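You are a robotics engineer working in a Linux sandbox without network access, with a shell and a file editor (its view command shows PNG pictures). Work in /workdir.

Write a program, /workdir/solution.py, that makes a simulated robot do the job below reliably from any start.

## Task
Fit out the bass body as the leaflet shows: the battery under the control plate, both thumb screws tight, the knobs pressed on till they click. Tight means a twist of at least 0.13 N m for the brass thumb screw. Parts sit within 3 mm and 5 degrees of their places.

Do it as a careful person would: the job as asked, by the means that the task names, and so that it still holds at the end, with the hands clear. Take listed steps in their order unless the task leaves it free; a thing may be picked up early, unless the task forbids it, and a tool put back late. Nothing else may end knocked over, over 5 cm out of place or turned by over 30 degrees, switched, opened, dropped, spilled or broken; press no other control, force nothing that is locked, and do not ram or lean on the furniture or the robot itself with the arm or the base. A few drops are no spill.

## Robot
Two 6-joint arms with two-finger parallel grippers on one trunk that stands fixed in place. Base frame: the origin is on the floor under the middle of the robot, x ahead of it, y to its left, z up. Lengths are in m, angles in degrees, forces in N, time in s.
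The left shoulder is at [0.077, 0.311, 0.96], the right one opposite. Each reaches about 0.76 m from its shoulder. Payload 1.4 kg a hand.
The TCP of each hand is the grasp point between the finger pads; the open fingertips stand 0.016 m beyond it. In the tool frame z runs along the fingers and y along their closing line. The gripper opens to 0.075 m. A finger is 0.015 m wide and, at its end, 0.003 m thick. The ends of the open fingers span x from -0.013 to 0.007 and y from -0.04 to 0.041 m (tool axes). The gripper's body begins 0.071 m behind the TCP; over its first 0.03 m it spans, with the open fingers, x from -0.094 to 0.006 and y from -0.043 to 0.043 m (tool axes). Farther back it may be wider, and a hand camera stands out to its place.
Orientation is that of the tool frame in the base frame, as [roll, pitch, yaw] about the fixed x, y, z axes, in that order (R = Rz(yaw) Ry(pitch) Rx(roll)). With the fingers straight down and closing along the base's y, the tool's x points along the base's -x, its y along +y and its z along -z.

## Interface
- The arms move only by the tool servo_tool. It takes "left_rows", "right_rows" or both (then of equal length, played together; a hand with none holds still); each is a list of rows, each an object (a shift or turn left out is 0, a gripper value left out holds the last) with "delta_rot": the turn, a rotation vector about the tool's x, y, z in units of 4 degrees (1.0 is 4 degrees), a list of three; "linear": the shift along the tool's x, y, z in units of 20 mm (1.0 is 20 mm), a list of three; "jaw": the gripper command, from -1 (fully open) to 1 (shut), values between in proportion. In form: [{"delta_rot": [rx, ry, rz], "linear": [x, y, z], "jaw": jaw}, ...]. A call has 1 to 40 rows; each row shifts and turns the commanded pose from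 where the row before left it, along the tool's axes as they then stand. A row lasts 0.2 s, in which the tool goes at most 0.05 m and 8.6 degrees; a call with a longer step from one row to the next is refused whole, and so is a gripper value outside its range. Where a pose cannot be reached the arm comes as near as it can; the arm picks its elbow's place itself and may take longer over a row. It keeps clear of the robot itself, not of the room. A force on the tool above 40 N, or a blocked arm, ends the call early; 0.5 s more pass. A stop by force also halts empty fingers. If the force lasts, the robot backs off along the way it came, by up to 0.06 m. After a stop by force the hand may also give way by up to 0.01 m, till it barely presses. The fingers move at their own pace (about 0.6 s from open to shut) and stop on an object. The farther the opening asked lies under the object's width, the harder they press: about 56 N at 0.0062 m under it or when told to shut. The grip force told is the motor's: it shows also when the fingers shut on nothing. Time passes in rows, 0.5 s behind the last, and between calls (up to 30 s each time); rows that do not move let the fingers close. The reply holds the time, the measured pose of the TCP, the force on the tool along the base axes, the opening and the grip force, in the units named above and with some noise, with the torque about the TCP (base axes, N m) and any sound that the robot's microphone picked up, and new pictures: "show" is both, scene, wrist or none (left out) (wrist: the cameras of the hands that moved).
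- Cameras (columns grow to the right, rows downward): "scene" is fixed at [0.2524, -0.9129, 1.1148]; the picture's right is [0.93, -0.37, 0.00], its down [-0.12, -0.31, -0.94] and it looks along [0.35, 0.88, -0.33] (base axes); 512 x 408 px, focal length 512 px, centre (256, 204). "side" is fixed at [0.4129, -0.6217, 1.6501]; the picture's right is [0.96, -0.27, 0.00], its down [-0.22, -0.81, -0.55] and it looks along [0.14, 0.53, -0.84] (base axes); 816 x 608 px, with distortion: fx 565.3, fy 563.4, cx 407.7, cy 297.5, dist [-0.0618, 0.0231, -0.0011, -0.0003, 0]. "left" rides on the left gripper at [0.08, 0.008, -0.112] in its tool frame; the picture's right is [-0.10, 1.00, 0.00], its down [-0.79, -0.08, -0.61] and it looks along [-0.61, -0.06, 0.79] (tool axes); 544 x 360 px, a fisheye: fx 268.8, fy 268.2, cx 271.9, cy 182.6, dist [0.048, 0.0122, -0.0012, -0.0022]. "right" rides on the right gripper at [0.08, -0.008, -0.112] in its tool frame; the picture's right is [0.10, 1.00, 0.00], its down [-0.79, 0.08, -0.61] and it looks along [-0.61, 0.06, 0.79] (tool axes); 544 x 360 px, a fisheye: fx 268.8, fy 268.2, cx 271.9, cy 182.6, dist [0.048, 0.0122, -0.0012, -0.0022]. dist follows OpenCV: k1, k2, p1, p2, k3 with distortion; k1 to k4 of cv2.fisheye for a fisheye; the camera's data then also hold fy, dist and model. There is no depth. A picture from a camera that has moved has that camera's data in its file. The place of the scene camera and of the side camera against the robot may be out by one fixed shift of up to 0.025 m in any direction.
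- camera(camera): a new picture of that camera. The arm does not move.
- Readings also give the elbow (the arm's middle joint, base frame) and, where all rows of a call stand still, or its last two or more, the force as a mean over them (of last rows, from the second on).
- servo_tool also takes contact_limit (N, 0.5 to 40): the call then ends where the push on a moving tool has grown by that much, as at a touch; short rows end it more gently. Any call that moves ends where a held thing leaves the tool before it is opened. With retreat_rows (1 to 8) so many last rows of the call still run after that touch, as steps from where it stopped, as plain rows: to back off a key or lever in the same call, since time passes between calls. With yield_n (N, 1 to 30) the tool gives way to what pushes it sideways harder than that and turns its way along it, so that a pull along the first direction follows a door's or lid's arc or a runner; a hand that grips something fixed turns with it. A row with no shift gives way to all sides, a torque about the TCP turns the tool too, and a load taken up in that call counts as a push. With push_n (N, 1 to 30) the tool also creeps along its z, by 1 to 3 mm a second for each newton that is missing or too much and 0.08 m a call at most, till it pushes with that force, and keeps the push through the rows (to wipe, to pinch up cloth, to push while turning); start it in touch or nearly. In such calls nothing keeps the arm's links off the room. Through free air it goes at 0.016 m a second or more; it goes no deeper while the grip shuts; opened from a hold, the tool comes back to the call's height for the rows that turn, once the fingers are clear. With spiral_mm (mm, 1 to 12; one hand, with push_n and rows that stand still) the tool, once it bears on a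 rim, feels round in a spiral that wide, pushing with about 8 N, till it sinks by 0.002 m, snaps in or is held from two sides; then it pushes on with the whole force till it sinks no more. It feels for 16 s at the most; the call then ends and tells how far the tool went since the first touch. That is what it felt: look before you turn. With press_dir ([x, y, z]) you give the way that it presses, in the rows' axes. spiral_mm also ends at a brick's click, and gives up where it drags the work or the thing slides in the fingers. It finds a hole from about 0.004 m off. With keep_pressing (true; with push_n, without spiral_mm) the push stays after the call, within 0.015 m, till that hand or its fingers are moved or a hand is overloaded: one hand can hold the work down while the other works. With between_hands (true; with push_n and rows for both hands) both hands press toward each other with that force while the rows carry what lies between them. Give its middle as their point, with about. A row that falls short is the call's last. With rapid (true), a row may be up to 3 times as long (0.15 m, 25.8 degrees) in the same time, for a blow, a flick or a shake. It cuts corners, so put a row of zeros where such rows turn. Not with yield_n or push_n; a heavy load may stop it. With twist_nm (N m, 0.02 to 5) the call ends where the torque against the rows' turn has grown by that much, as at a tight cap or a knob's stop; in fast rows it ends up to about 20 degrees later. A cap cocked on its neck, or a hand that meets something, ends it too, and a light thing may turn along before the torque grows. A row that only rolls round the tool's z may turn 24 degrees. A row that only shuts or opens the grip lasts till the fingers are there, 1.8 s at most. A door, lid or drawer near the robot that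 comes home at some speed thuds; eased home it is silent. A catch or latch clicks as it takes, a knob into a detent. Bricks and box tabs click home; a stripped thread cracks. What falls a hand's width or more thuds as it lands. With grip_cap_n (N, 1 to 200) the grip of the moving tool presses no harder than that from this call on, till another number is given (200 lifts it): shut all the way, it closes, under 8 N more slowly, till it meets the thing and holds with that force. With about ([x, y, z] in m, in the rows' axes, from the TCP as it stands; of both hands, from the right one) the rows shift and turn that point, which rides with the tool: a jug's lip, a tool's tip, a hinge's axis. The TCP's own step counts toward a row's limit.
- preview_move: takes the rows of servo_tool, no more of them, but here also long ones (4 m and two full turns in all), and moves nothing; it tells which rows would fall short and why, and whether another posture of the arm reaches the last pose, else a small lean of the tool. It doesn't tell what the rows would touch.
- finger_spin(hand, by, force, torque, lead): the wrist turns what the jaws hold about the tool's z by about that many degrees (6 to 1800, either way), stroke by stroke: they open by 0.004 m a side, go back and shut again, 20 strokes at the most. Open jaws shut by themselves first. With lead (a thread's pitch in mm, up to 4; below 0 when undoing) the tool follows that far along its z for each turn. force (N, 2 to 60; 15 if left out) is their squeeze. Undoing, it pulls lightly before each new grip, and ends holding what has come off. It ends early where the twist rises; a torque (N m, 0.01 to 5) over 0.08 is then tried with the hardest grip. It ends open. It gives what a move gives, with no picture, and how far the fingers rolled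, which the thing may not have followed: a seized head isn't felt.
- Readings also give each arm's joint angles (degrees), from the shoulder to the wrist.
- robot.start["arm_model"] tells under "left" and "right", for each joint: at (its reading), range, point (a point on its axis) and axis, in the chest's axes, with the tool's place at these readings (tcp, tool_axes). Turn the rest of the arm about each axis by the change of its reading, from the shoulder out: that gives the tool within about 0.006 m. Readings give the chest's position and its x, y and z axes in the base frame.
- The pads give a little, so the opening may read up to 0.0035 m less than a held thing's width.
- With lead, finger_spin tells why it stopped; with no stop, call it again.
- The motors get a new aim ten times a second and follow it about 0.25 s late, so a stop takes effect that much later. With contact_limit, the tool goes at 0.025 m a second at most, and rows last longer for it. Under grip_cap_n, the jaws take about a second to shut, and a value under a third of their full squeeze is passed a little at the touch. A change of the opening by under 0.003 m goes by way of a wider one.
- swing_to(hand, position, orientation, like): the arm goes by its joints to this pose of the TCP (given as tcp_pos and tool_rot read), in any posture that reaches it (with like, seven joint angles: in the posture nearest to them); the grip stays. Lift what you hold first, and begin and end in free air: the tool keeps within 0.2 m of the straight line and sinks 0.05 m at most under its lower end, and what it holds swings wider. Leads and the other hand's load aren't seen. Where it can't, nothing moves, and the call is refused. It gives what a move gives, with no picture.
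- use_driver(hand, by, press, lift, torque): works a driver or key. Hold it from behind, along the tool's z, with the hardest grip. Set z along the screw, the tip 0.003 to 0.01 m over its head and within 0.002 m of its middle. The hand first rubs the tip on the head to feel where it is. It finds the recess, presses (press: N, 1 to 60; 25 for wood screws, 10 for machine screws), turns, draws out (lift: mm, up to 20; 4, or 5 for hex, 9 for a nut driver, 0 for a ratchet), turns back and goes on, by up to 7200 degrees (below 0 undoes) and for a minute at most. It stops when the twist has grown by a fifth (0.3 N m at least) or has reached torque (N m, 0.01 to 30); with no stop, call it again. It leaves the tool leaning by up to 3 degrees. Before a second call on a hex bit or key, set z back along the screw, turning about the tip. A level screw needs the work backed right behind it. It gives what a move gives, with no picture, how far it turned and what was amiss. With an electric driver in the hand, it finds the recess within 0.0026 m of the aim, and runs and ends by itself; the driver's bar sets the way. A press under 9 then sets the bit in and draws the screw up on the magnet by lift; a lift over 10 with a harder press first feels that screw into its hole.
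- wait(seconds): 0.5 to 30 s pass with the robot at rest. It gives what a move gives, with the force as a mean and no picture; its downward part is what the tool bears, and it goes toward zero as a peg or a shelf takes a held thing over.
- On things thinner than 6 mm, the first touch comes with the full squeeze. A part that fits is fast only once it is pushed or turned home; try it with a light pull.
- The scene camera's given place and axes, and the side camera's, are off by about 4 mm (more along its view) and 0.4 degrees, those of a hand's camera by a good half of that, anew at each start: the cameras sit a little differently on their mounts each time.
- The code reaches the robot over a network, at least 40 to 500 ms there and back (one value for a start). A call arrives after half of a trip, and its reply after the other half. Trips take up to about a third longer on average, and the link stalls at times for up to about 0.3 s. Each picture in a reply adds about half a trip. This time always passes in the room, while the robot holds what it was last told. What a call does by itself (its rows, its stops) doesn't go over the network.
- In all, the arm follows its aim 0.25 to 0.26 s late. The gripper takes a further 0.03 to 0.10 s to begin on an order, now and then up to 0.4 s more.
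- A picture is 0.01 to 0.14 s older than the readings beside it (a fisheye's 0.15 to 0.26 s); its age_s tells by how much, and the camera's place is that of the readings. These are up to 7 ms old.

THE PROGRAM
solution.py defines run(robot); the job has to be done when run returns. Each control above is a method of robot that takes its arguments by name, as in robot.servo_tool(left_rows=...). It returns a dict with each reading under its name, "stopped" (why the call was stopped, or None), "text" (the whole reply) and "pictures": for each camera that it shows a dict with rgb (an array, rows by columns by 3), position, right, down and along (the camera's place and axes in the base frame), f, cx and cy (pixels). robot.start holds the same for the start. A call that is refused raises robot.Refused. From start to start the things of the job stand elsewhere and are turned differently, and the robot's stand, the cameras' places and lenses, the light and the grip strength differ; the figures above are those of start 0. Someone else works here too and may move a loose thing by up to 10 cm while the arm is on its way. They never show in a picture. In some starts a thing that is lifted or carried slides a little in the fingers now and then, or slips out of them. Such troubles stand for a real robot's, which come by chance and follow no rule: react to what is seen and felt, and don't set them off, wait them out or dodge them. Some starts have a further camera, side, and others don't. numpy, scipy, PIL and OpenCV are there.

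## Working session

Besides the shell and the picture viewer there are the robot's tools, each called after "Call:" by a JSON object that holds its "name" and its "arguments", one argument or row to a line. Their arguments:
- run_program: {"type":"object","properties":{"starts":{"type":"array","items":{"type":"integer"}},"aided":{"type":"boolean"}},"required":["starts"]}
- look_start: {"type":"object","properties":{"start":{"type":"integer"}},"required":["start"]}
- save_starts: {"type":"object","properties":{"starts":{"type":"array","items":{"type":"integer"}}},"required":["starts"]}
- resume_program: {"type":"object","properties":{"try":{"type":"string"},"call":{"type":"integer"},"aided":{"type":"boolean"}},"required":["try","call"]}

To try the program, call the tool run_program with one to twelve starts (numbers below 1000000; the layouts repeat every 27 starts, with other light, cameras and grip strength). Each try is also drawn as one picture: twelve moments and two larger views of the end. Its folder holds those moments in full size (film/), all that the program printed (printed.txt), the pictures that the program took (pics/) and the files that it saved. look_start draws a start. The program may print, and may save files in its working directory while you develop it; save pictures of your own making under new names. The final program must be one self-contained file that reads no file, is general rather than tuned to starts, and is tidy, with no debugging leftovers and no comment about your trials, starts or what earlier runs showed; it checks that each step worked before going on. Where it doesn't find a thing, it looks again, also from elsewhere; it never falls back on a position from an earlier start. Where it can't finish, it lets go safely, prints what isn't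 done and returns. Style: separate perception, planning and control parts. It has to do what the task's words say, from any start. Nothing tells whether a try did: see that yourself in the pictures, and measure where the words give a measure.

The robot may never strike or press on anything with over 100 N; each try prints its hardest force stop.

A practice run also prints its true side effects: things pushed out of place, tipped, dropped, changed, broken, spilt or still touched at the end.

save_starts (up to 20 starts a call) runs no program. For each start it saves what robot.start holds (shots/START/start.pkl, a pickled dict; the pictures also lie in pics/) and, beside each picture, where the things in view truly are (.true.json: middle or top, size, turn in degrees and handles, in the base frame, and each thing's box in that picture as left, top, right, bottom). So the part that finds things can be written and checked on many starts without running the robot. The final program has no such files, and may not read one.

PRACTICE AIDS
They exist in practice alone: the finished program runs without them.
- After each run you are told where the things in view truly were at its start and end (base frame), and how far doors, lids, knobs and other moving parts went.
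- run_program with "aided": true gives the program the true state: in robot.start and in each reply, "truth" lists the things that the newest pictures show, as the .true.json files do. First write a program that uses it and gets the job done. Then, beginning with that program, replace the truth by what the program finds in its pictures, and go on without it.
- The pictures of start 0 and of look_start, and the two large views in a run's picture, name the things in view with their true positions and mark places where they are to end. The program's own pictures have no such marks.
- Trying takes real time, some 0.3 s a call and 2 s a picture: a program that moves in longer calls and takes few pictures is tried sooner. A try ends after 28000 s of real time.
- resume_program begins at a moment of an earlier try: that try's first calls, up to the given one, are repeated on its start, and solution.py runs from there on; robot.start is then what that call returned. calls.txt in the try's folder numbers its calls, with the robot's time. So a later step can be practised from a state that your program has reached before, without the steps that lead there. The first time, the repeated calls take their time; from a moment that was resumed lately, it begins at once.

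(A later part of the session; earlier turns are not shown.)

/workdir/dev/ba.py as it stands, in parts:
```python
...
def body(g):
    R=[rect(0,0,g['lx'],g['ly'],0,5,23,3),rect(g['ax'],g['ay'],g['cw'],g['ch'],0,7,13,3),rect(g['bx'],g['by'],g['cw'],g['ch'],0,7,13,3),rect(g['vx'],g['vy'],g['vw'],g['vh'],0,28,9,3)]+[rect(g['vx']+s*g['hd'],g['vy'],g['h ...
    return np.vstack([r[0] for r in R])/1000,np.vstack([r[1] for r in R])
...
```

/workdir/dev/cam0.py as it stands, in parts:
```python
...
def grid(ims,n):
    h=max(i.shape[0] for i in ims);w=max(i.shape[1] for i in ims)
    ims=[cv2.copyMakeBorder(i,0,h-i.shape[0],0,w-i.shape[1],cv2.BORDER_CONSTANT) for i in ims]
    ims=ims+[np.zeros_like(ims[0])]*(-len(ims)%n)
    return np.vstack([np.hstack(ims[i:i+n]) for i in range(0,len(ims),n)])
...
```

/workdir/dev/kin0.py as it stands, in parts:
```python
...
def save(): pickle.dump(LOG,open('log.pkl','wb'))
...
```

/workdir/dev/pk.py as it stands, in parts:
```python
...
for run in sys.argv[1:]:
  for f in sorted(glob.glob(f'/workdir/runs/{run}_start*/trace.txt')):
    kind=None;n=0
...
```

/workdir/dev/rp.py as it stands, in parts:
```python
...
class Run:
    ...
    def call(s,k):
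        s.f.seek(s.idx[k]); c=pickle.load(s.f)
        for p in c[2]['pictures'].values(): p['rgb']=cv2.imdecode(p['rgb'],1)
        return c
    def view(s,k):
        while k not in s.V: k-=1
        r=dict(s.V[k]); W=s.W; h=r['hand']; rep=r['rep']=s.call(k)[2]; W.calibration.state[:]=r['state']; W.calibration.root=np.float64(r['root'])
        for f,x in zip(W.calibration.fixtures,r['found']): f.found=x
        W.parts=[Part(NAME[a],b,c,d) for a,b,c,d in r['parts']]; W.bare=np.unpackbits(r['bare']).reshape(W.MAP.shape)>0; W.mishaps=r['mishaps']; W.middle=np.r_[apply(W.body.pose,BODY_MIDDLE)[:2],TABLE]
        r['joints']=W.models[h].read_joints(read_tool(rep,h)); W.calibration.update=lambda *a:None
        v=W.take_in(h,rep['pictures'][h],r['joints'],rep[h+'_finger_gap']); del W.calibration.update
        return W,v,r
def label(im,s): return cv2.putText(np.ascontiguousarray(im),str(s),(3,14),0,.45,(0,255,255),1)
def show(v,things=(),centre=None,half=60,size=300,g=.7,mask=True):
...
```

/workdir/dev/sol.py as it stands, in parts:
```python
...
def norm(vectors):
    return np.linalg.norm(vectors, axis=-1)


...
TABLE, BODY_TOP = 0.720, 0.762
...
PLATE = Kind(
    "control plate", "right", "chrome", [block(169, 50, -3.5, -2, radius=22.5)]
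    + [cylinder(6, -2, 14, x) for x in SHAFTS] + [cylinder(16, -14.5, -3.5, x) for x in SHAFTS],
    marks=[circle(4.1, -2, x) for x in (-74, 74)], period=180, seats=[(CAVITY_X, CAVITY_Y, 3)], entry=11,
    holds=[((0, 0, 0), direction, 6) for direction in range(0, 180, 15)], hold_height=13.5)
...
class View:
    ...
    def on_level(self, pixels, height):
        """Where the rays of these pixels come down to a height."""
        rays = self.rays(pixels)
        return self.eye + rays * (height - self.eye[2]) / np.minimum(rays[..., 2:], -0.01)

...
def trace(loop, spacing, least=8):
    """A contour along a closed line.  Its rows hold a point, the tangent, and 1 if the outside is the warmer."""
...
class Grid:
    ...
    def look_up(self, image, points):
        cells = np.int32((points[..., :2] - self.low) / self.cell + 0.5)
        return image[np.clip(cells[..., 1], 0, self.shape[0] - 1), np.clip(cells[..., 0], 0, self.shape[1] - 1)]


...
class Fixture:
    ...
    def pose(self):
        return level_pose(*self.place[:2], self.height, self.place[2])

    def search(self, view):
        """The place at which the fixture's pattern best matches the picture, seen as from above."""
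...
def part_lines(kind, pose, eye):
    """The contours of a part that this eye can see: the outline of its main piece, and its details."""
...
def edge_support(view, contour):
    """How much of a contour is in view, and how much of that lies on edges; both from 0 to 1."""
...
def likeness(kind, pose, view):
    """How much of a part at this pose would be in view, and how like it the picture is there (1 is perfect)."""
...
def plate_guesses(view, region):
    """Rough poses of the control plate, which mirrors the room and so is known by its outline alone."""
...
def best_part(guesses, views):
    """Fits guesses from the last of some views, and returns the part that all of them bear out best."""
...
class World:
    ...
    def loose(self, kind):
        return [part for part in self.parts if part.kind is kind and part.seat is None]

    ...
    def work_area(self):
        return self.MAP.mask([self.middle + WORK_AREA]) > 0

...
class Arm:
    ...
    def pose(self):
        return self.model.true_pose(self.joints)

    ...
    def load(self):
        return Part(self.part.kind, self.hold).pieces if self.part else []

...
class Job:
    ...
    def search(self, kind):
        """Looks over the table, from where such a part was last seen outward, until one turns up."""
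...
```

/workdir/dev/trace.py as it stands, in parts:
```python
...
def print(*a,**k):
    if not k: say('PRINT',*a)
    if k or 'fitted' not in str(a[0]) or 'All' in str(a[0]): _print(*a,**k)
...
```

```bash
cd /workdir && N=7000 W=260 ./tt 018 43 'SURVEY|inspect|found|PICK|PRINT|fit|gripped|PECK|hold|!|MOVED' | head -75
```

```text
5 look r 141/143 | MOVED [395.4 8.7 -3. 0. 0. 0. 0. 0. 0. ]
7 look r 153/155 | 153/155 66/111 | MOVED [-0.6 -0.5 3.5 0. 0. 0. 0. 0. 0. ]
13 look r 17/19 | 17/19 128/160 | MOVED [-0.2 -0.1 0.1 0. 0. 0. 446.4 -296.2 -0.1]
21 SURVEY right True [393.2 4.7 0.5] [447.8 -296.9 0.1] battery(496,-439,728 y4 t0 s0.96) screw(236,-213,729 y0 t0 s0.83) screw(365,-167,729 y0 t179 s0.89) knob(439,-250,734 y0 t0 s0.84) knob(503,-281,734 y0 t0 s0.81) plate(565,-272,745 y91 t2 s0.75) rest(369,
30 look l 113/114 10/18 | 112/114 8/17 97/110 | MOVED [-0.1 0.2 -0.2 451. 277.2 -0.4 -0.5 0.2 -0.2]
40 SURVEY left True [396.4 3.2 0.2] [450.5 277.5 -0.1] saddle(345,344,732 y27 t0 s0.83) cream(401,315,736 y64 t0 s0.94) saddle(650,199,727 y32 t0 s0.94) long(555,278,737 y0 t0 s0.89) saddle(451,441,727 y165 t0 s0.91) saddle(400,424,727 y72 t0 s0.94) cream(495,
40 == inspect battery(496,-439,728 y4 t0 s0.96)
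46 fit battery 1.24/1.00 [0.4 -0. -0.4 -0.2 -0.2 -0. ] 1.23/1.00 [0.2 -0. -0.3 -0.8 -0.8 0.2] TRUE [-0.1 -0.4 0.1] yaw+0 tilt0 z0.728
46 found battery(500,-441,727 y4 t0 s1.07) TRUE [-0.1 -0.4 0.1] yaw+0 tilt0 z0.728
46 PICK battery r seat 0 w48 r0.46 t6 j6:-108 m9 > r0.38 t6 j6:-50 m54 [0. -5. 9.] [373.7 -80.6 736.8]
55 gripped 47.0 53.4
57 hold [1. -0.4 0.2 -0. -0. 0.4] TRUE [0.2 -3.3 1.6] yaw+0 tilt1 z0.789
67 PECK [0. 0.] 2.9 False
69 hold [1. -1.1 0.7 0.4 -0. 0.2] TRUE [-0.3 -3.1 1.2] yaw+0 tilt1 z0.784
79 PECK [-0. 0.] 2.5 False
81 hold [0.9 -1.1 0.7 0.5 0. 0.2] TRUE [0.2 -2.8 1.8] yaw+0 tilt1 z0.785
91 PECK [0.1 -0.9] 3.1 False
93 hold [1. -0.9 0.6 0.4 0. 0.2] TRUE [0.1 -2.7 1.3] yaw+0 tilt1 z0.784
103 PECK [0.8 1. ] 4.0 False
105 hold [1. -1.2 0.8 0.4 0. 0.2] TRUE [0.3 -2.1 1.6] yaw+0 tilt1 z0.784
110 PECK [-1.5 -0.3] 2.2 False
112 hold [1. -1. 0.6 0.4 -0. 0.2] TRUE [-0. -2.8 1.9] yaw+0 tilt1 z0.784
117 PECK [1.5 -1. ] 2.1 False
119 hold [1. -1.2 0.8 0.4 0. 0.2] TRUE [-0.2 -2.6 2. ] yaw+0 tilt1 z0.785
124 PECK [-0.5 1.9] 4.0 False
126 hold [1. -0.7 0.4 0.3 -0. 0.1] TRUE [-0.2 -2.8 1.5] yaw+0 tilt1 z0.784
131 PECK [-1. -2.] 2.5 False
133 hold [1. -0.9 0.6 0.4 0. 0.2] TRUE [-0.1 -2.4 1.6] yaw+0 tilt1 z0.785
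143 PECK [2.2 0.8] 2.3 False
144 PRINT battery: it doesn't go into its seat
154 == inspect battery(411,-444,728 y150 t0 s1.07)
159 fit battery 0.94/1.00 [0.7 -0.6 0.5 0.3 -0.2 -0.3] 1.08/1.00 [1.1 0. -0.2 5.6 -3.7 -0.4] TRUE [2.5 -0.8 -2.2] yaw+0 tilt0 z0.728
159 found battery(411,-444,730 y150 t1 s0.96) TRUE [2.5 -0.8 -2.2] yaw+0 tilt0 z0.728
159 PICK battery r seat 0 w48 r0.38 t35 j6:111 m6 > r0.38 t36 j6:-56 m54 [0. 5. 9.] [374.2 -80.5 736.8]
168 gripped 46.9 56.1
171 hold [0.9 -1. 0.1 0.2 0. 0.5] TRUE [-0.4 0.5 -0.4] yaw+0 tilt1 z0.787
176 ! servo_tool {'stopped': 'stopped in row 6 (right hand): the force on the tool passed its limit at 40 N (the readings are from after the stop); the commanded pose is now the measured one', 'stopped in row 6 (right hand)': 'the force on the tool passed its 
176 PRINT battery: stopped in row 6 (right hand): the force on the tool passed its limit at 40 N (the readings are from after the stop); the commanded pose is now the measured one
186 == inspect battery(411,-444,728 y170 t0 s0.96)
191 fit battery 0.95/1.00 [0. -0. 0.1 -0.2 -0.3 0. ] 1.01/1.00 [0. -0.2 0.1 -1.7 -0.4 -0.2] TRUE [1.2 0.1 -0.9] yaw+0 tilt0 z0.728
191 found battery(411,-446,728 y169 t0 s0.99) TRUE [1.2 0.1 -0.9] yaw+0 tilt0 z0.728
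191 PICK battery r seat None w48 r0.38 t1 j6:72 m45 > r0.51 t0 j6:-89 m19 [0. 0. 7.] [364. 104. 770.5]
200 gripped 47.0 53.6
212 PICK battery l seat 0 w48 r0.36 t18 j6:-1 m56 > r0.49 t18 j6:39 m38 [0. 0. 9.] [374.2 -80.5 736.8]
221 gripped 46.8 53.8
222 ! servo_tool {'stopped': 'stopped in row 13 (left hand): the held thing left the tool; the commanded pose is now the measured one', 'stopped in row 13 (left hand)': 'the held thing left the tool; the commanded pose is now the measured one'}
222 PRINT battery: stopped in row 13 (left hand): the held thing left the tool; the commanded pose is now the measured one
241 SURVEY right True [396.5 3.8 0.2] [449.5 -297.7 -0.2] screw(233,-212,727 y-13 t52 s0.84) screw(367,-168,729 y0 t179 s0.91) knob(442,-251,734 y0 t0 s0.83) knob(505,-282,734 y0 t0 s0.82) plate(568,-273,744 y91 t2 s0.70) rest(370,-493,727 y169 t0 s0.98) knob(
263 == inspect battery(381,30,770 y28 t0 s1.02)
269 fit battery 0.99/1.00 [-0.1 0. 0.1 -0.2 0.1 -0. ] 0.99/1.00 [-0.1 0. 0.2 -0.8 0.5 -0.2] TRUE [0.6 -0.8 -0.7] yaw+0 tilt0 z0.770
269 found battery(379,29,770 y28 t0 s0.96) TRUE [0.6 -0.8 -0.7] yaw+0 tilt0 z0.770
269 PRINT battery: no grasp suits its seat
269 == inspect battery(379,29,770 y28 t0 s0.96)
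274 fit battery 1.00/1.00 [-0. 0. 0. -0.1 0.1 -0. ] 1.00/1.00 [-0. 0. 0.1 -0.5 0.5 -0.2] TRUE [0.7 -0.9 -0.9] yaw+0 tilt0 z0.770
274 found battery(379,29,770 y28 t0 s0.98) TRUE [0.7 -0.9 -0.9] yaw+0 tilt0 z0.770
274 PRINT battery: no grasp suits its seat
274 == inspect battery(379,29,770 y28 t0 s0.98)
279 fit battery 0.99/1.00 [-0. 0. 0. -0.1 0.1 -0. ] 0.99/1.00 [0. -0. 0. -0.7 0.2 -0.1] TRUE [0.7 -0.9 -1.1] yaw+0 tilt0 z0.770
279 found battery(379,29,771 y28 t0 s0.97) TRUE [0.7 -0.9 -1.1] yaw+0 tilt0 z0.770
279 PRINT battery: no grasp suits its seat
298 SURVEY right True [395.9 3.8 0.2] [449.3 -298. -0.1] screw(367,-168,729 y0 t179 s0.91) plate(569,-273,743 y91 t2 s0.82) screw(238,-213,730 y0 t0 s0.87) battery(379,29,771 y28 t0 s0.97) knob(441,-251,734 y0 t0 s0.83) knob(505,-282,734 y0 t0 s0.81) rest(370,
298 == inspect battery(379,29,771 y28 t0 s0.97)
304 fit battery 0.98/1.00 [0. 0. -0. 0.1 -0. 0. ] 0.99/1.00 [-0. 0. -0. 0.5 0.1 0. ] TRUE [0.6 -1. -0.9] yaw+0 tilt0 z0.770
304 found battery(379,29,770 y28 t0 s0.97) TRUE [0.6 -1. -0.9] yaw+0 tilt0 z0.770
304 PRINT battery: no grasp suits its seat
304 == inspect battery(379,29,770 y28 t0 s0.97)
309 fit battery 0.99/1.00 [-0. 0. 0. 0. 0. -0.] 0.99/1.00 [-0. 0. 0. 0.1 0.1 0. ] TRUE [0.7 -1. -1. ] yaw+0 tilt0 z0.770
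309 found battery(379,29,770 y28 t0 s0.97) TRUE [0.7 -1. -1. ] yaw+0 tilt0 z0.770
309 PRINT battery: no grasp suits its seat
309 == inspect battery(379,29,770 y28 t0 s0.97)
314 fit battery 0.99/1.00 [0. -0. -0. 0.1 -0. 0. ] 0.98/1.00 [-0.1 0. 0. 0.8 0.2 0.1] TRUE [0.6 -1. -0.8] yaw+0 tilt0 z0.770
314 found battery(379,29,770 y28 t0 s0.96) TRUE [0.6 -1. -0.8] yaw+0 tilt0 z0.770
314 PRINT battery: no grasp suits its seat
333 SURVEY right True [395.9 3.8 0.2] [449.3 -297.9 -0.1] plate(569,-273,743 y91 t2 s0.82) battery(379,29,770 y28 t0 s0.96) screw(237,-213,729 y0 t0 s0.83) screw(367,-168,729 y0 t179 s0.87) knob(441,-251,734 y0 t0 s0.84) knob(505,-282,734 y0 t0 s0.81) rest(369
333 == inspect battery(379,29,770 y28 t0 s0.96)
```

```bash
cd /workdir/dev && cat ../src/17_parts.py; cat hist.py; python hist.py 018 43 battery 58 68; python hist.py 018 43 battery 170 178; cat > n.py <<'E'
from rp import *
R=Run('018',43)
for k in (212,241,263,269):
    W,v,r=R.view(k)
    print(k,[(a,(b[:3,3]*1000).round().tolist(),round(c,2)) for a,b,c,d in r['parts'] if abs(b[1,3])<.2])
E
python n.py
```

```text
def bevelled(length, width, low, high, radius, bevel, x=0.0):
    return np.vstack([block(length, width, low + bevel, high - bevel, x, 0, radius),
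                      block(length - 2 * bevel, width - 2 * bevel, low, high, x, 0, radius)])


@dataclass(eq=False)
class Kind:
    """A kind of part.  Its frame lies in its middle, and has the body's axes when the part is in its seat."""
    name: str
    side: str               # the hand on whose side such parts are laid out
    colour: str
    pieces: list            # its convex pieces, the main one first
    marks: list             # lines on its upper face
    period: int             # the turn about z that leaves it as it was; 0 if it is round
    seats: list             # where its middle belongs, in the body's frame (mm)
    entry: float            # how far above its seat it stands if it misses it (mm)
    holds: list             # where the fingers may take it: (point, direction across the fingers, width)
    hold_height: float      # how far above such a point the fingertips then are (mm)
    rests: tuple = ()       # the turns from upright in which it may lie as well
    patch: np.ndarray = None    # a stretch of its upper face that hasn't its colour

    def __post_init__(self):
        self.corners = np.vstack(self.pieces)
        self.radius = norm(self.corners).max()
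        self.faces = ConvexHull(self.pieces[0]).equations

    def resting(self, rest, step, whole_turn=False):
        """The part lying this way on the level z = 0, at all yaws that differ."""
        period = self.period if abs(rest[2, 2]) > 0.9 and not whole_turn else 360
        return shift(z=-apply(rest, self.corners)[:, 2].min()) @ turn(Z, np.arange(0, period or 1, step)) @ rest


UPRIGHT, ON_SIDES, ON_END, UPSIDE_DOWN = np.eye(4), turn(X, (90, -90)), turn(Y, 90), turn(X, 180)
ON_TIP_AND_RIM = turn(Y, 53)
TERMINAL_PATCH = oblong(13.5, 24, 7.9, 14.8)
SHAFTS = [step * SHAFT_PITCH for step in (1, 0, -1)]

SADDLE = Kind(
    "saddle", "left", "brass", [bevelled(21.5, 14.5, -7.5, 7.5, 0.9, 0.9)], marks=[oblong(20, 4.5, 7.5)], period=180,
    seats=[(-65.2, y, 10.2) for y in (-28.2, -9.4, 9.4, 28.2)], entry=4.2,
    holds=[((0, y, 0), 90, 22) for y in (0, -3.5, 3.5)] + [((0, 0, 0), 0, 15)], hold_height=7.4,
    rests=(*ON_SIDES, ON_END, UPSIDE_DOWN))
CREAM_PICKUP = Kind(
    "cream pickup", "left", "cream", [bevelled(28, 55, -12, 12.5, 4.1, 1.5)],
    marks=[circle(3.8, 12.5, 0, y) for y in (-13.55, -5.5, 5.5, 13.55)], period=180,
    seats=[(124.25, -20.95, 0), (91.7, 21, 0)], entry=11,
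    holds=[((0, y, 0), 90, 28) for y in (0, -16, 16)] + [((x, 0, 0), 0, 55) for x in (0, -6, 6)], hold_height=10.8,
    rests=(ON_SIDES[0], ON_END, UPSIDE_DOWN))
LONG_PICKUP = Kind(
    "long pickup", "left", "black", [bevelled(19.3, 93.4, -12, 11.5, 3.8, 1.1)],
    marks=[circle(4.9, 11.5, 0, 19.05 * pair + side) for pair in (-1.5, -0.5, 0.5, 1.5) for side in (-4, 4)],
    period=180, seats=[(0, 0, 0)], entry=11,
    holds=[((0, y, 0), 90, 20) for y in (0, -18, 18, -36, 36)], hold_height=10.8, rests=(ON_END, UPSIDE_DOWN))
THUMB_REST = Kind(
    "thumb rest", "right", "rosewood", [bevelled(64, 14, -8, 8, 1.5, 1.4)],
    marks=[circle(4.55, 8, x) for x in (-22.1, 22.1)], period=180, seats=[(61.5, 84.4, 8)], entry=8,
    holds=[((x, 0, 0), 0, 14) for x in (0, -22, 22)] + [((0, 0, 0), 90, 64)], hold_height=4, rests=(ON_SIDES[0],))
BATTERY = Kind(
    "battery", "right", "blue", [bevelled(45.4, 25.2, -8.5, 7.9, 0.9, 0.5, -0.7)], marks=[TERMINAL_PATCH], period=360,
    seats=[(CAVITY_X, CAVITY_Y, -25.2)], entry=5.5,
    holds=[((0, y, 0), 90, 48) for y in (0, -5, 5)] + [((x, 0, 0), 0, 26) for x in (0, -14, 14)], hold_height=7,
    rests=(*ON_SIDES, UPSIDE_DOWN), patch=TERMINAL_PATCH)
PLATE = Kind(
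    "control plate", "right", "chrome", [block(169, 50, -3.5, -2, radius=22.5)]
    + [cylinder(6, -2, 14, x) for x in SHAFTS] + [cylinder(16, -14.5, -3.5, x) for x in SHAFTS],
    marks=[circle(4.1, -2, x) for x in (-74, 74)], period=180, seats=[(CAVITY_X, CAVITY_Y, 3)], entry=11,
    holds=[((0, 0, 0), direction, 6) for direction in range(0, 180, 15)], hold_height=13.5)
SCREW = Kind(
    "thumb screw", "right", "brass",
    [np.vstack([cylinder(19.5, 1.5, 9.3), cylinder(18.1, 0.8, 10)]), cylinder(3.6, -10, 0.8)], marks=[], period=0,
    seats=[(CAVITY_X + x, CAVITY_Y, 7.1) for x in (SCREW_SPAN, -SCREW_SPAN)], entry=4.5,
    holds=[((0, 0, 5.4), 0, 20)], hold_height=2.5, rests=(ON_END, ON_TIP_AND_RIM, UPSIDE_DOWN))
KNOB = Kind(
    "knob", "right", "black", [np.vstack([cylinder(19.5, -9.5, 5.6), circle(13.5, 8.8)])], marks=[], period=0,
    seats=[(CAVITY_X + x, CAVITY_Y, 14) for x in SHAFTS], entry=13,
    holds=[((0, 0, 0), 0, 20)], hold_height=3, rests=(ON_END, UPSIDE_DOWN))
KINDS = (SADDLE, CREAM_PICKUP, LONG_PICKUP, THUMB_REST, BATTERY, PLATE, SCREW, KNOB)
"hist.py RUN start regex [lo hi]: changes of the true poses"
from rp import *; import re
R=Run(sys.argv[1],sys.argv[2]); seen=[]; lo,hi=map(int,sys.argv[4:6]) if len(sys.argv)>4 else (0,9999); n=0
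for k in [0]+sorted(R.V):
    R.f.seek(R.idx[k]); rep=pickle.load(R.f)[2]
    for t in rep.get('truth') or []:
        if re.search(sys.argv[3],t['name']):
            v=np.r_[np.array(t['centre'])*1000,t['yaw'],t['tilt']]
            if not any(norm((v-o)[:3])<2.5 and abs(v[4]-o[4])<3 and abs(wrap(v[3]-o[3]))<3 for o in seen):
                seen.append(v)
                if lo<=k<=hi and n<24: n+=1; print(k,np.round(v).astype(int).tolist(),end='; ')
print()

171 [372, -81, 787, 1, 1]; 
212 [('screw', [366.0, -168.0, 730.0], np.float64(0.89)), ('saddle', [651.0, 199.0, 727.0], np.float64(0.94))]
241 [('saddle', [651.0, 199.0, 727.0], np.float64(0.94)), ('screw', [368.0, -169.0, 730.0], np.float64(0.91))]
263 [('saddle', [651.0, 199.0, 727.0], np.float64(0.94)), ('screw', [368.0, -169.0, 730.0], np.float64(0.91))]
269 [('saddle', [651.0, 199.0, 727.0], np.float64(0.94)), ('screw', [368.0, -169.0, 730.0], np.float64(0.91)), ('battery', [381.0, 30.0, 770.0], np.float64(1.02)), ('long', [385.0, -82.0, 774.0], np.float64(0.56))]
```

```bash
cd /workdir/dev && cat > n.py <<'E'
from rp import *
R=Run('018',43)
for k in (57,65,66,67,79,91,103,110,117,131,171,172,173,174,175,176,177):
    n,kw,rep=R.call(k)
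    T={t['name']:t for t in rep['truth']}
    b=[t for nme,t in T.items() if 'battery' in nme]; bd=[t for nme,t in T.items() if 'body' in nme]
    print(k,[(t['centre'],t['yaw'],t['tilt']) for t in b+bd],rep['right_tcp_pos'],rep['right_wrist_force'],rep['right_finger_gap'])
print(R.call(176)[2]['text'][:900])
E
python n.py; cd ..; N=1500 ./tt 018 43 '^(6[0-7]|17[0-7]) '
```

```text
57 [([0.374, -0.082, 0.789], 1.0, 1), ([0.513, 0.001, 0.749], 0.0, 0)] [0.3725, -0.0836, 0.8022] [-0.6, 1.1, 0.2] 0.047
65 [([0.37, -0.082, 0.756], 0.0, 1), ([0.513, 0.001, 0.749], 0.0, 0)] [0.369, -0.083, 0.7679] [-0.7, 0.0, 1.2] 0.047
66 [([0.369, -0.083, 0.747], 0.0, 0), ([0.513, 0.001, 0.749], 0.0, 0)] [0.3682, -0.0842, 0.7594] [-1.8, -0.2, 0.7] 0.047
67 [([0.369, -0.082, 0.742], 0.0, 0), ([0.513, 0.001, 0.749], 0.0, 0)] [0.3684, -0.0835, 0.7544] [-1.9, -1.0, 6.3] 0.047
79 [([0.373, -0.081, 0.742], 0.0, 1), ([0.513, 0.001, 0.749], 0.0, 0)] [0.3706, -0.0817, 0.7538] [-1.2, -1.6, 5.3] 0.047
91 [([0.371, -0.083, 0.742], 0.0, 0), ([0.513, 0.001, 0.749], 0.0, 0)] [0.3703, -0.0841, 0.7543] [-0.3, 0.0, 6.8] 0.047
103 [([0.373, -0.08, 0.743], 0.0, 0), ([0.513, 0.001, 0.749], 0.0, 0)] [0.3711, -0.0808, 0.7554] [-1.3, -2.2, 5.5] 0.047
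110 [([0.371, -0.081, 0.742], 0.0, 0), ([0.513, 0.001, 0.749], 0.0, 0)] [0.3691, -0.0822, 0.7536] [-0.8, -1.6, 6.2] 0.047
117 [([0.373, -0.081, 0.742], 0.0, 0), ([0.513, 0.001, 0.749], 0.0, 0)] [0.3722, -0.0827, 0.7535] [-1.9, -1.7, 6.1] 0.047
131 [([0.369, -0.084, 0.742], 1.0, 0), ([0.513, 0.001, 0.749], 0.0, 0)] [0.3685, -0.0847, 0.7543] [-1.9, -1.6, 6.7] 0.047
171 [([0.372, -0.081, 0.787], 1.0, 1), ([0.513, 0.001, 0.749], 0.0, 0)] [0.3711, -0.0805, 0.8003] [0.6, 0.9, 1.0] 0.0469
172 [([0.372, -0.078, 0.774], 1.0, 1), ([0.513, 0.001, 0.749], 0.0, 0)] [0.371, -0.0776, 0.7875] [0.6, 1.0, 2.7] 0.0469
173 [([0.37, -0.078, 0.762], 1.0, 1), ([0.513, 0.001, 0.749], 0.0, 0)] [0.3688, -0.0774, 0.7745] [1.2, 0.5, 0.9] 0.0469
174 [([0.37, -0.078, 0.753], 1.0, 1), ([0.513, 0.001, 0.749], 0.0, 0)] [0.3695, -0.0774, 0.7655] [-0.6, 0.1, 1.0] 0.0469
175 [([0.371, -0.077, 0.745], 1.0, 1), ([0.513, 0.001, 0.749], 0.0, 0)] [0.3704, -0.0767, 0.7584] [-0.6, -1.4, 2.1] 0.0469
176 [([0.373, -0.079, 0.737], 0.0, 1), ([0.513, 0.001, 0.749], 0.0, 0)] [0.3719, -0.0777, 0.7503] [-1.0, 0.1, 1.1] 0.0469
177 [([0.414, -0.405, 0.8], -176.0, 7), ([0.513, 0.001, 0.749], 0.0, 0)] [0.4178, -0.4066, 0.8137] [-5.2, 0.4, -0.3] 0.0469
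time: 377.6
left_tcp_pos: [0.2976, 0.4983, 0.9367]
left_tool_rot: [178.7, 8.8, -141.1]
left_wrist_force: [0.0, -0.6, -0.8]
left_wrist_torque: [0.01, 0.0, 0.02]
left_finger_gap: 0.075
left_grip_force: 0.1
left_joint angles: [-39.1, 10.3, 0.0, 102.3, 58.6, 91.3, -0.2]
left_elbow: [0.1114, 0.341, 1.2205]
right_tcp_pos: [0.3719, -0.0777, 0.7503]
right_tool_rot: [178.5, 35.7, -92.7]
right_wrist_force: [-1.0, 0.1, 1.1]
right_wrist_torque: [-0.02, 0.02, -0.01]
right_finger_gap: 0.0469
right_grip_force: 56.3
right_joint angles: [27.2, 34.7, 0.0, 120.0, 7.0, 58.8, -55.4]
right_elbow: [0.2112, -0.2211, 1.1759]
right joints allow a turn about the tool's z of: [180.0, -60.0]
chest position: [-0.0001, 0.0002, 0.96]
chest axes: [[1.0, 0.0, 0.0], [0.0, 1.0, 0.0], [0.0, 0.0, 1.0]]
stops so far: 1, the hardest at 40 N
stopped in row 6 (right hand): the force on the tool passed its limit at 40 N (the read
66 descend [-1.6 -1.3 -1.1] trim [0.2 -0.8 -1.6]
67 push [-1.4 -0.7 9.9] [-1.9, -1.0, 6.3] gap47.0
67 PECK [0. 0.] 2.9 False
171 look r 129/129 20/81 0/0 | 129/129 29/77 0/0 | 129/129 24/130 0/0 | 
171 hold [0.9 -1. 0.1 0.2 0. 0.5] TRUE [-0.4 0.5 -0.4] yaw+0 tilt1 z0.787
175 descend [0.3 0.7 -0.1] trim [0.9 1.3 -0.4]
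176 ! servo_tool {'stopped': 'stopped in row 6 (right hand): the force on the tool passed its limit at 40 N (the readings are from after the stop); the commanded pose is now the measured one', 'stopped in row 6 (right hand)': 'the force on the tool passed its 
176 PRINT battery: stopped in row 6 (right hand): the force on the tool passed its limit at 40 N (the readings are from after the stop); the commanded pose is now the measured one
```

```bash
cd /workdir; N=2500 ./tt 018 43 '^(4[6-9]|5[0-9]|69|81|159|16[0-9]) '; cd dev; python rp.py 018 held 43:48,57,69,171
```

```text
46 look r 0/0 0/0 44/54 | 
46 fit battery 1.24/1.00 [0.4 -0. -0.4 -0.2 -0.2 -0. ] 1.23/1.00 [0.2 -0. -0.3 -0.8 -0.8 0.2] TRUE [-0.1 -0.4 0.1] yaw+0 tilt0 z0.728
46 found battery(500,-441,727 y4 t0 s1.07) TRUE [-0.1 -0.4 0.1] yaw+0 tilt0 z0.728
46 PICK battery r seat 0 w48 r0.46 t6 j6:-108 m9 > r0.38 t6 j6:-50 m54 [0. -5. 9.] [373.7 -80.6 736.8]
48 look r 0/0 0/0 48/64 | 
48 confirm True [1.0, 1.1] [-0.8 1.9 -0. 0. -0.2 0.7] TRUE [0.7 -2.4 0.1] yaw+0 tilt0 z0.728
52 descend [-0.2 0.3 -0.7] trim [-1.3 0.8 -3.4]
55 lift True 14.4 gap 47.0>47.0
55 gripped 47.0 53.4
57 look r 128/129 4/5 0/0 | 
57 hold [1. -0.4 0.2 -0. -0. 0.4] TRUE [0.2 -3.3 1.6] yaw+0 tilt1 z0.789
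69 look r 127/128 8/9 0/0 | 
69 hold [1. -1.1 0.7 0.4 -0. 0.2] TRUE [-0.3 -3.1 1.2] yaw+0 tilt1 z0.784
81 look r 126/127 7/9 0/0 | 
81 hold [0.9 -1.1 0.7 0.5 0. 0.2] TRUE [0.2 -2.8 1.8] yaw+0 tilt1 z0.785
159 look r 147/160 9/58 81/151 | 147/159 7/55 82/151 | 147/159 66/135 84/151 | 
159 fit battery 0.94/1.00 [0.7 -0.6 0.5 0.3 -0.2 -0.3] 1.08/1.00 [1.1 0. -0.2 5.6 -3.7 -0.4] TRUE [2.5 -0.8 -2.2] yaw+0 tilt0 z0.728
159 found battery(411,-444,730 y150 t1 s0.96) TRUE [2.5 -0.8 -2.2] yaw+0 tilt0 z0.728
159 PICK battery r seat 0 w48 r0.38 t35 j6:111 m6 > r0.38 t36 j6:-56 m54 [0. 5. 9.] [374.2 -80.5 736.8]
161 look r 0/0 0/0 31/45 | 0/0 0/0 31/45 | 0/0 32/45 31/45 | 
161 confirm True [1.0, 1.24] [1.9 0.4 -0.4 -0. 0.1 -0.6] TRUE [0.6 -1.2 -1.8] yaw+0 tilt0 z0.728
165 descend [1.2 -0.1 -0.2] trim [-0.3 1.3 -3.1]
168 lift True 17.1 gap 46.9>46.9
168 gripped 46.9 56.1
```

View /workdir/v/a.png

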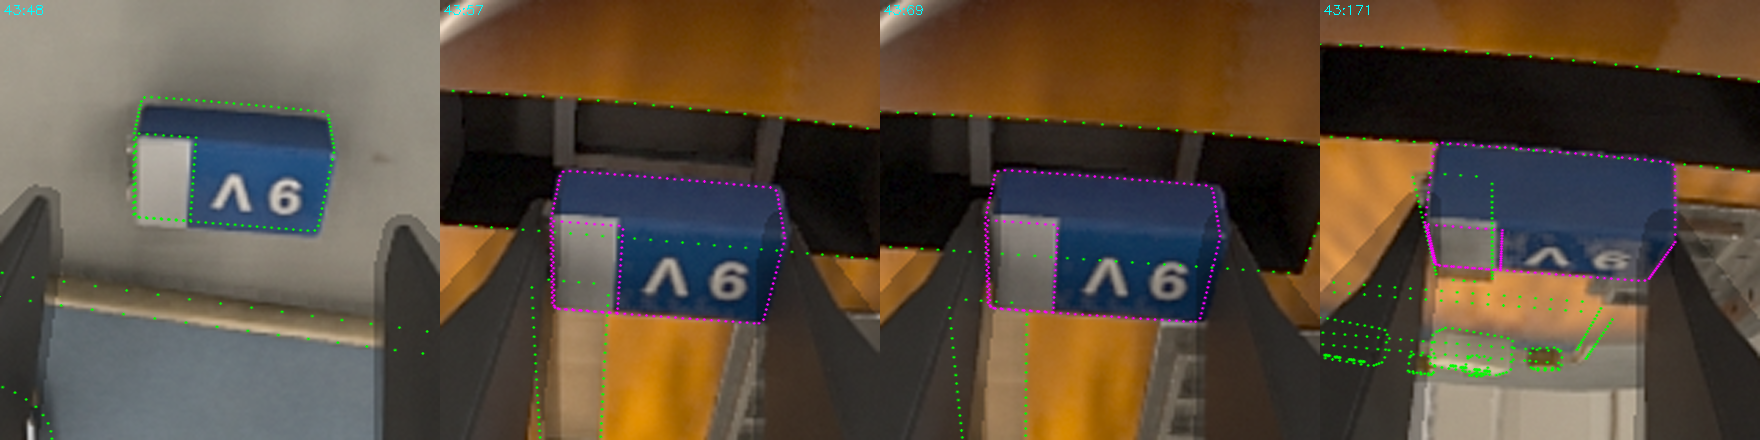

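```bash
cd /workdir/dev && cat > n.py <<'E'
from rp import *
R=Run('018',1); ims=[]
W,v,r=R.view(163); p=W.loose(PLATE)[0]
ks=[k for k in sorted(R.V) if 163<k<=177]; print(ks)
vs=[]
for k in ks:
    W,v,r=R.view(k); vs.append(v)
    b=best_part([(PLATE,p.pose)],[v]); o,d=part_lines(PLATE,b.pose,v.eye)
    print(k,round(b.score,2),np.round(likeness(PLATE,b.pose,v),2),np.round(edge_support(v,o),2),np.round(edge_support(v,d),2),W.MAP.look_up(W.work_area(),b.pose[:3,3]),((b.pose[:3,3]-W.middle)*1000).round(),[(t['centre'],t['tilt']) for t in r['rep']['truth'] if 'plate' in t['name']])
    ims.append(label(show(v,[(PLATE,b.pose)],size=544)[:360],k))
wr('a',grid(ims,3))
E
python n.py
```

```text
[166, 168, 170, 173, 175, 177]
166 0.74 [1.   0.74] [1.   0.67] [1.   0.82] True [ 131. -295.   17.] [([0.641, -0.354, 0.735], 1)]
168 0.82 [1.   0.82] [1.   0.74] [1.   0.86] True [ 131. -296.   17.] [([0.641, -0.354, 0.735], 1)]
170 0.95 [1.   0.95] [1.   0.87] [1.   0.77] True [ 131. -296.   17.] [([0.641, -0.354, 0.735], 1)]
173 0.76 [1.   0.76] [1.   0.68] [1.   0.81] True [ 130. -294.   18.] [([0.641, -0.354, 0.735], 1)]
175 0.78 [1.   0.78] [1.   0.71] [1.   0.85] True [ 131. -296.   17.] [([0.641, -0.354, 0.735], 1)]
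177 0.98 [1.   0.98] [1.   0.89] [1.   0.82] True [ 131. -296.   17.] [([0.641, -0.354, 0.735], 1)]
```

View /workdir/v/a.png

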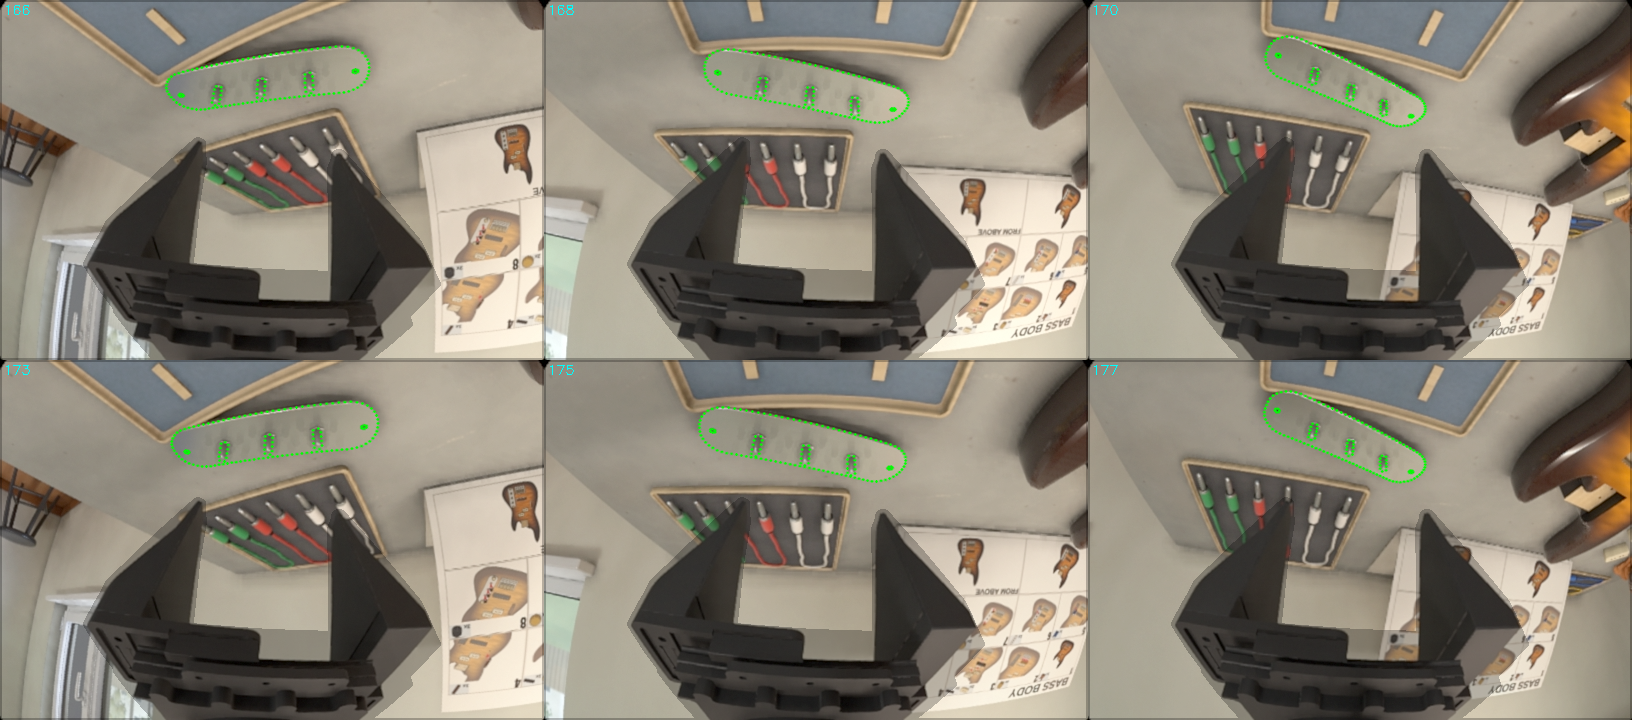

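```bash
cd /workdir/dev && cat tpl.py; cat > n.py <<'E'
from rp import *
import glob,re
out=[]
dirs=sorted(glob.glob('/workdir/runs/01[578]_start*'))[int(sys.argv[1])::2]
for d in dirs:
    run,n=re.findall(r'(\d+)_start(\d+)',d)[0]
    try: R=Run(run,n)
    except Exception as e: continue
    tr=open(d+'/trace.txt').read()
    m=re.search(r'^(\d+) SURVEY right True',tr,re.M)
    if not m: continue
    end=int(m.group(1)); ks=[k for k in sorted(R.V) if end-14<=k<=end]
    m=re.search(r'^(\d+) == inspect plate',tr,re.M)
    if m: ks+=[k for k in sorted(R.V) if int(m.group(1))<k<=int(m.group(1))+6]
    for k in ks:
        try: W,v,r=R.view(k)
        except Exception as e: break
        if not W.trays['right'].found: continue
        T=[t for t in r['rep']['truth'] if 'plate' in t['name']]
        ground=v.on_level(np.dstack(np.indices(v.clear.shape)[::-1]),TABLE); region=np.uint8(norm(ground-v.eye)<.42)&((ground[...,1]-W.body.place[1])<.04)
        for g in plate_guesses(v,region&W.MAP.look_up(W.work_area(),ground)):
            b=best_part([g],[v]); o,dd=part_lines(PLATE,b.pose,v.eye)
            ok=bool(T) and norm((np.array(T[0]['centre'])-b.pose[:3,3])[:2])<.014
            out.append((int(run),int(n),k,ok,b.score,*edge_support(v,o),*edge_support(v,dd),W.MAP.look_up(W.work_area(),b.pose[:3,3]),norm(b.pose[:3,3]-v.eye),norm((np.array(T[0]['centre'])-b.pose[:3,3])[:2]) if T else 1))
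np.save(f'/tmp/pl{sys.argv[1]}.npy',np.array(out,float))
E
(python n.py 0 & python n.py 1; wait) 2>&1 | tail; python - <<'E'
import numpy as np
np.set_printoptions(suppress=True,precision=2,linewidth=200)
A=np.vstack([np.load(f'/tmp/pl{i}.npy') for i in (0,1)])
t=A[A[:,3]==1]; f=A[(A[:,3]==0)&(A[:,9]==1)]
print(len(t),len(f)); print(f[np.argsort(-f[:,4])[:12]]); t=t[t[:,5]>.8]; print(len(t)); print(t[np.argsort(t[:,4])[:25]])
E
```

```text
"plate detection over recorded surveys"
from rp import *; import glob
np.set_printoptions(suppress=True,precision=0,linewidth=200)
for d in sorted(glob.glob('/workdir/runs/%s_start*'%sys.argv[1])):
    run,s=d.split('/')[-1].split('_start'); R=Run(run,s); out=[]; tp=tb=None
    for k in [0]+[k for k in R.V if k<=21]:
        for t in R.call(k)[2].get('truth') or []:
            if 'plate' in t['name']: tp=t
            if 'body' in t['name']: tb=t
    for k in [k for k in sorted(R.V) if k<=21 and R.V[k]['hand']=='right' and R.V[k]['found'][2]]:
        W,v,r=R.view(k); c=np.array(tp['centre'])+(W.middle-tb['centre'])*(1,1,0)
        G=v.on_level(np.dstack(np.indices(v.clear.shape)[::-1]),TABLE); reg=np.uint8((norm(G-v.eye)<.42)&(G[...,1]<W.body.place[1]+.04)&W.MAP.look_up(W.work_area(),G))
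        p=best_part(plate_guesses(v,reg),[v]); ok=norm(p.pose[:3,3]-c)<.02
        q=best_part([(PLATE,level_pose(*c,tp['yaw']))],[v]); vis=likeness(PLATE,q.pose,v)[0]
        if ok: out.append('%d:OK%d'%(k,p.score*100))
        else:
            if p.score>.6: out.append('%d:FALSE%d%s'%(k,p.score*100,(p.pose[:2,3]-W.middle[:2])*100))
            if vis>.8 and norm(c-v.eye)<.38: out.append('%d:miss%d'%(k,q.score*100))
    print(s,(c-W.middle)[:2]*100,*out)
87 876
[[ 17.    17.    19.     0.     1.12   1.     0.96   1.     0.92   1.     0.26   0.02]
 [ 15.    20.    13.     0.     1.11   0.96   0.98   1.     0.87   1.     0.34   0.01]
 [ 15.     3.   540.     0.     1.09   0.93   0.99   1.     0.74   1.     0.22   0.02]
 [ 18.    49.    19.     0.     1.04   1.     0.99   1.     0.78   1.     0.26   0.02]
 [ 15.     3.   538.     0.     1.03   1.     0.93   1.     0.73   1.     0.22   0.02]
 [ 17.    17.    13.     0.     1.02   1.     0.98   1.     0.82   1.     0.33   0.02]
 [ 18.    49.    13.     0.     1.01   1.     1.     1.     0.8    1.     0.35   0.02]
 [ 17.    18.    19.     0.     1.01   1.     0.94   1.     0.67   1.     0.26   0.02]
 [ 18.    49.    11.     0.     1.     1.     0.91   1.     0.82   1.     0.34   0.02]
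 [ 15.     3.    15.     0.     0.94   0.74   1.     0.87   0.84   1.     0.23   0.02]
 [ 15.     9.    43.     0.     0.93   1.     0.9    1.     0.83   1.     0.27   0.02]
 [ 15.     9.   377.     0.     0.93   1.     0.94   1.     0.64   1.     0.21   0.01]]
72
[[ 15.     6.    13.     1.     0.48   1.     0.5    1.     0.21   1.     0.37   0.  ]
 [ 17.    11.   424.     1.     0.52   1.     0.6    1.     0.42   1.     0.21   0.01]
 [ 15.     6.    11.     1.     0.58   0.87   0.57   0.87   0.36   1.     0.39   0.  ]
 [ 18.     1.   196.     1.     0.6    1.     0.6    1.     0.45   1.     0.26   0.01]
 [ 15.     1.   389.     1.     0.62   1.     0.6    1.     0.61   1.     0.21   0.01]
 [ 18.     1.   166.     1.     0.74   1.     0.67   1.     0.81   1.     0.22   0.  ]
 [ 17.    11.    17.     1.     0.8    1.     0.78   1.     0.78   1.     0.26   0.01]
 [ 15.     0.   801.     1.     0.83   1.     0.84   1.     0.65   1.     0.21   0.01]
 [ 17.    22.   593.     1.     0.83   1.     0.84   1.     0.7    1.     0.22   0.01]
 [ 17.    22.   591.     1.     0.83   1.     0.82   1.     0.74   1.     0.22   0.01]
 [ 15.    13.     9.     1.     0.84   0.82   0.87   0.87   0.5    1.     0.33   0.01]
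 [ 18.     1.   168.     1.     0.84   1.     0.76   1.     0.86   1.     0.22   0.  ]
 [ 15.     0.   799.     1.     0.84   1.     0.86   1.     0.76   1.     0.22   0.01]
 [ 15.     7.   507.     1.     0.85   1.     0.86   1.     0.79   1.     0.22   0.01]
 [ 15.     7.   505.     1.     0.86   1.     0.86   1.     0.74   1.     0.22   0.01]
 [ 17.     8.    19.     1.     0.88   1.     0.87   1.     0.79   1.     0.28   0.01]
 [ 15.     1.   391.     1.     0.88   1.     0.82   1.     0.8    1.     0.21   0.  ]
 [ 15.     0.    14.     1.     0.88   1.     0.85   1.     0.76   1.     0.31   0.  ]
 [ 18.     1.   198.     1.     0.88   0.95   0.82   0.98   0.84   1.     0.32   0.  ]
 [ 17.    11.   426.     1.     0.92   1.     0.9    1.     0.8    1.     0.21   0.01]
 [ 15.     6.   346.     1.     0.92   1.     0.92   1.     0.66   1.     0.22   0.  ]
 [ 15.     1.    43.     1.     0.92   0.95   0.85   1.     0.83   1.     0.34   0.01]
 [ 15.    15.    15.     1.     0.92   1.     0.99   1.     0.73   1.     0.24   0.01]
 [ 15.     7.    15.     1.     0.93   1.     0.9    1.     0.8    1.     0.28   0.01]
 [ 17.    21.   367.     1.     0.93   0.85   0.88   0.87   0.57   1.     0.22   0.01]]
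```

```bash
cd /workdir/dev && python - <<'E'
import numpy as np
np.set_printoptions(suppress=True,precision=2,linewidth=200)
A=np.vstack([np.load(f'/tmp/pl{i}.npy') for i in (0,1)])
t=A[(A[:,11]<.03)&(A[:,5]>.8)]; f=A[(A[:,11]>=.03)&(A[:,9]==1)]
c=[0,1,2,4,5,6,7,8,10,11]
print(len(t),len(f)); print(f[np.argsort(-f[:,4])[:12]][:,c]); print(t[np.argsort(t[:,4])[:14]][:,c]); print(np.percentile(t[:,4],[10,25,50]))
E
```

```text
87 853
[[ 17.     8.   602.     0.81   1.     0.96   1.     0.46   0.18   0.16]
 [ 17.     8.   600.     0.76   1.     0.91   1.     0.43   0.18   0.16]
 [ 17.    16.    19.     0.71   0.87   0.73   1.     0.22   0.23   0.04]
 [ 17.    17.    19.     0.7    0.88   0.72   1.     0.21   0.22   0.06]
 [ 17.     4.    17.     0.69   1.     0.71   1.     0.45   0.32   0.2 ]
 [ 18.    51.    17.     0.69   1.     0.73   1.     0.48   0.33   0.17]
 [ 15.     1.   389.     0.67   0.93   0.69   0.96   0.37   0.29   0.1 ]
 [ 17.    17.    19.     0.66   1.     0.6    1.     0.55   0.29   0.04]
 [ 18.    43.    17.     0.65   1.     0.71   1.     0.36   0.34   0.18]
 [ 17.    17.    17.     0.64   1.     0.68   1.     0.42   0.26   0.18]
 [ 17.    17.    13.     0.64   0.77   0.81   0.87   0.29   0.32   0.06]
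 [ 18.    51.    19.     0.64   0.96   0.66   1.     0.26   0.26   0.04]]
[[ 15.     6.    13.     0.48   1.     0.5    1.     0.21   0.37   0.  ]
 [ 17.    11.   424.     0.52   1.     0.6    1.     0.42   0.21   0.01]
 [ 15.     6.    11.     0.58   0.87   0.57   0.87   0.36   0.39   0.  ]
 [ 17.     4.    15.     0.58   1.     0.52   1.     0.54   0.39   0.01]
 [ 18.     1.   196.     0.6    1.     0.6    1.     0.45   0.26   0.01]
 [ 15.     9.    39.     0.61   0.89   0.59   0.87   0.4    0.38   0.03]
 [ 15.     1.   389.     0.62   1.     0.6    1.     0.61   0.21   0.01]
 [ 15.    13.    11.     0.64   0.85   0.64   0.76   0.29   0.39   0.02]
 [ 18.     1.   166.     0.74   1.     0.67   1.     0.81   0.22   0.  ]
 [ 17.    11.    17.     0.8    1.     0.78   1.     0.78   0.26   0.01]
 [ 15.     0.   801.     0.83   1.     0.84   1.     0.65   0.21   0.01]
 [ 17.    22.   593.     0.83   1.     0.84   1.     0.7    0.22   0.01]
 [ 17.    22.   591.     0.83   1.     0.82   1.     0.74   0.22   0.01]
 [ 15.    13.     9.     0.84   0.82   0.87   0.87   0.5    0.33   0.01]]
[0.78 0.9  0.99]
```

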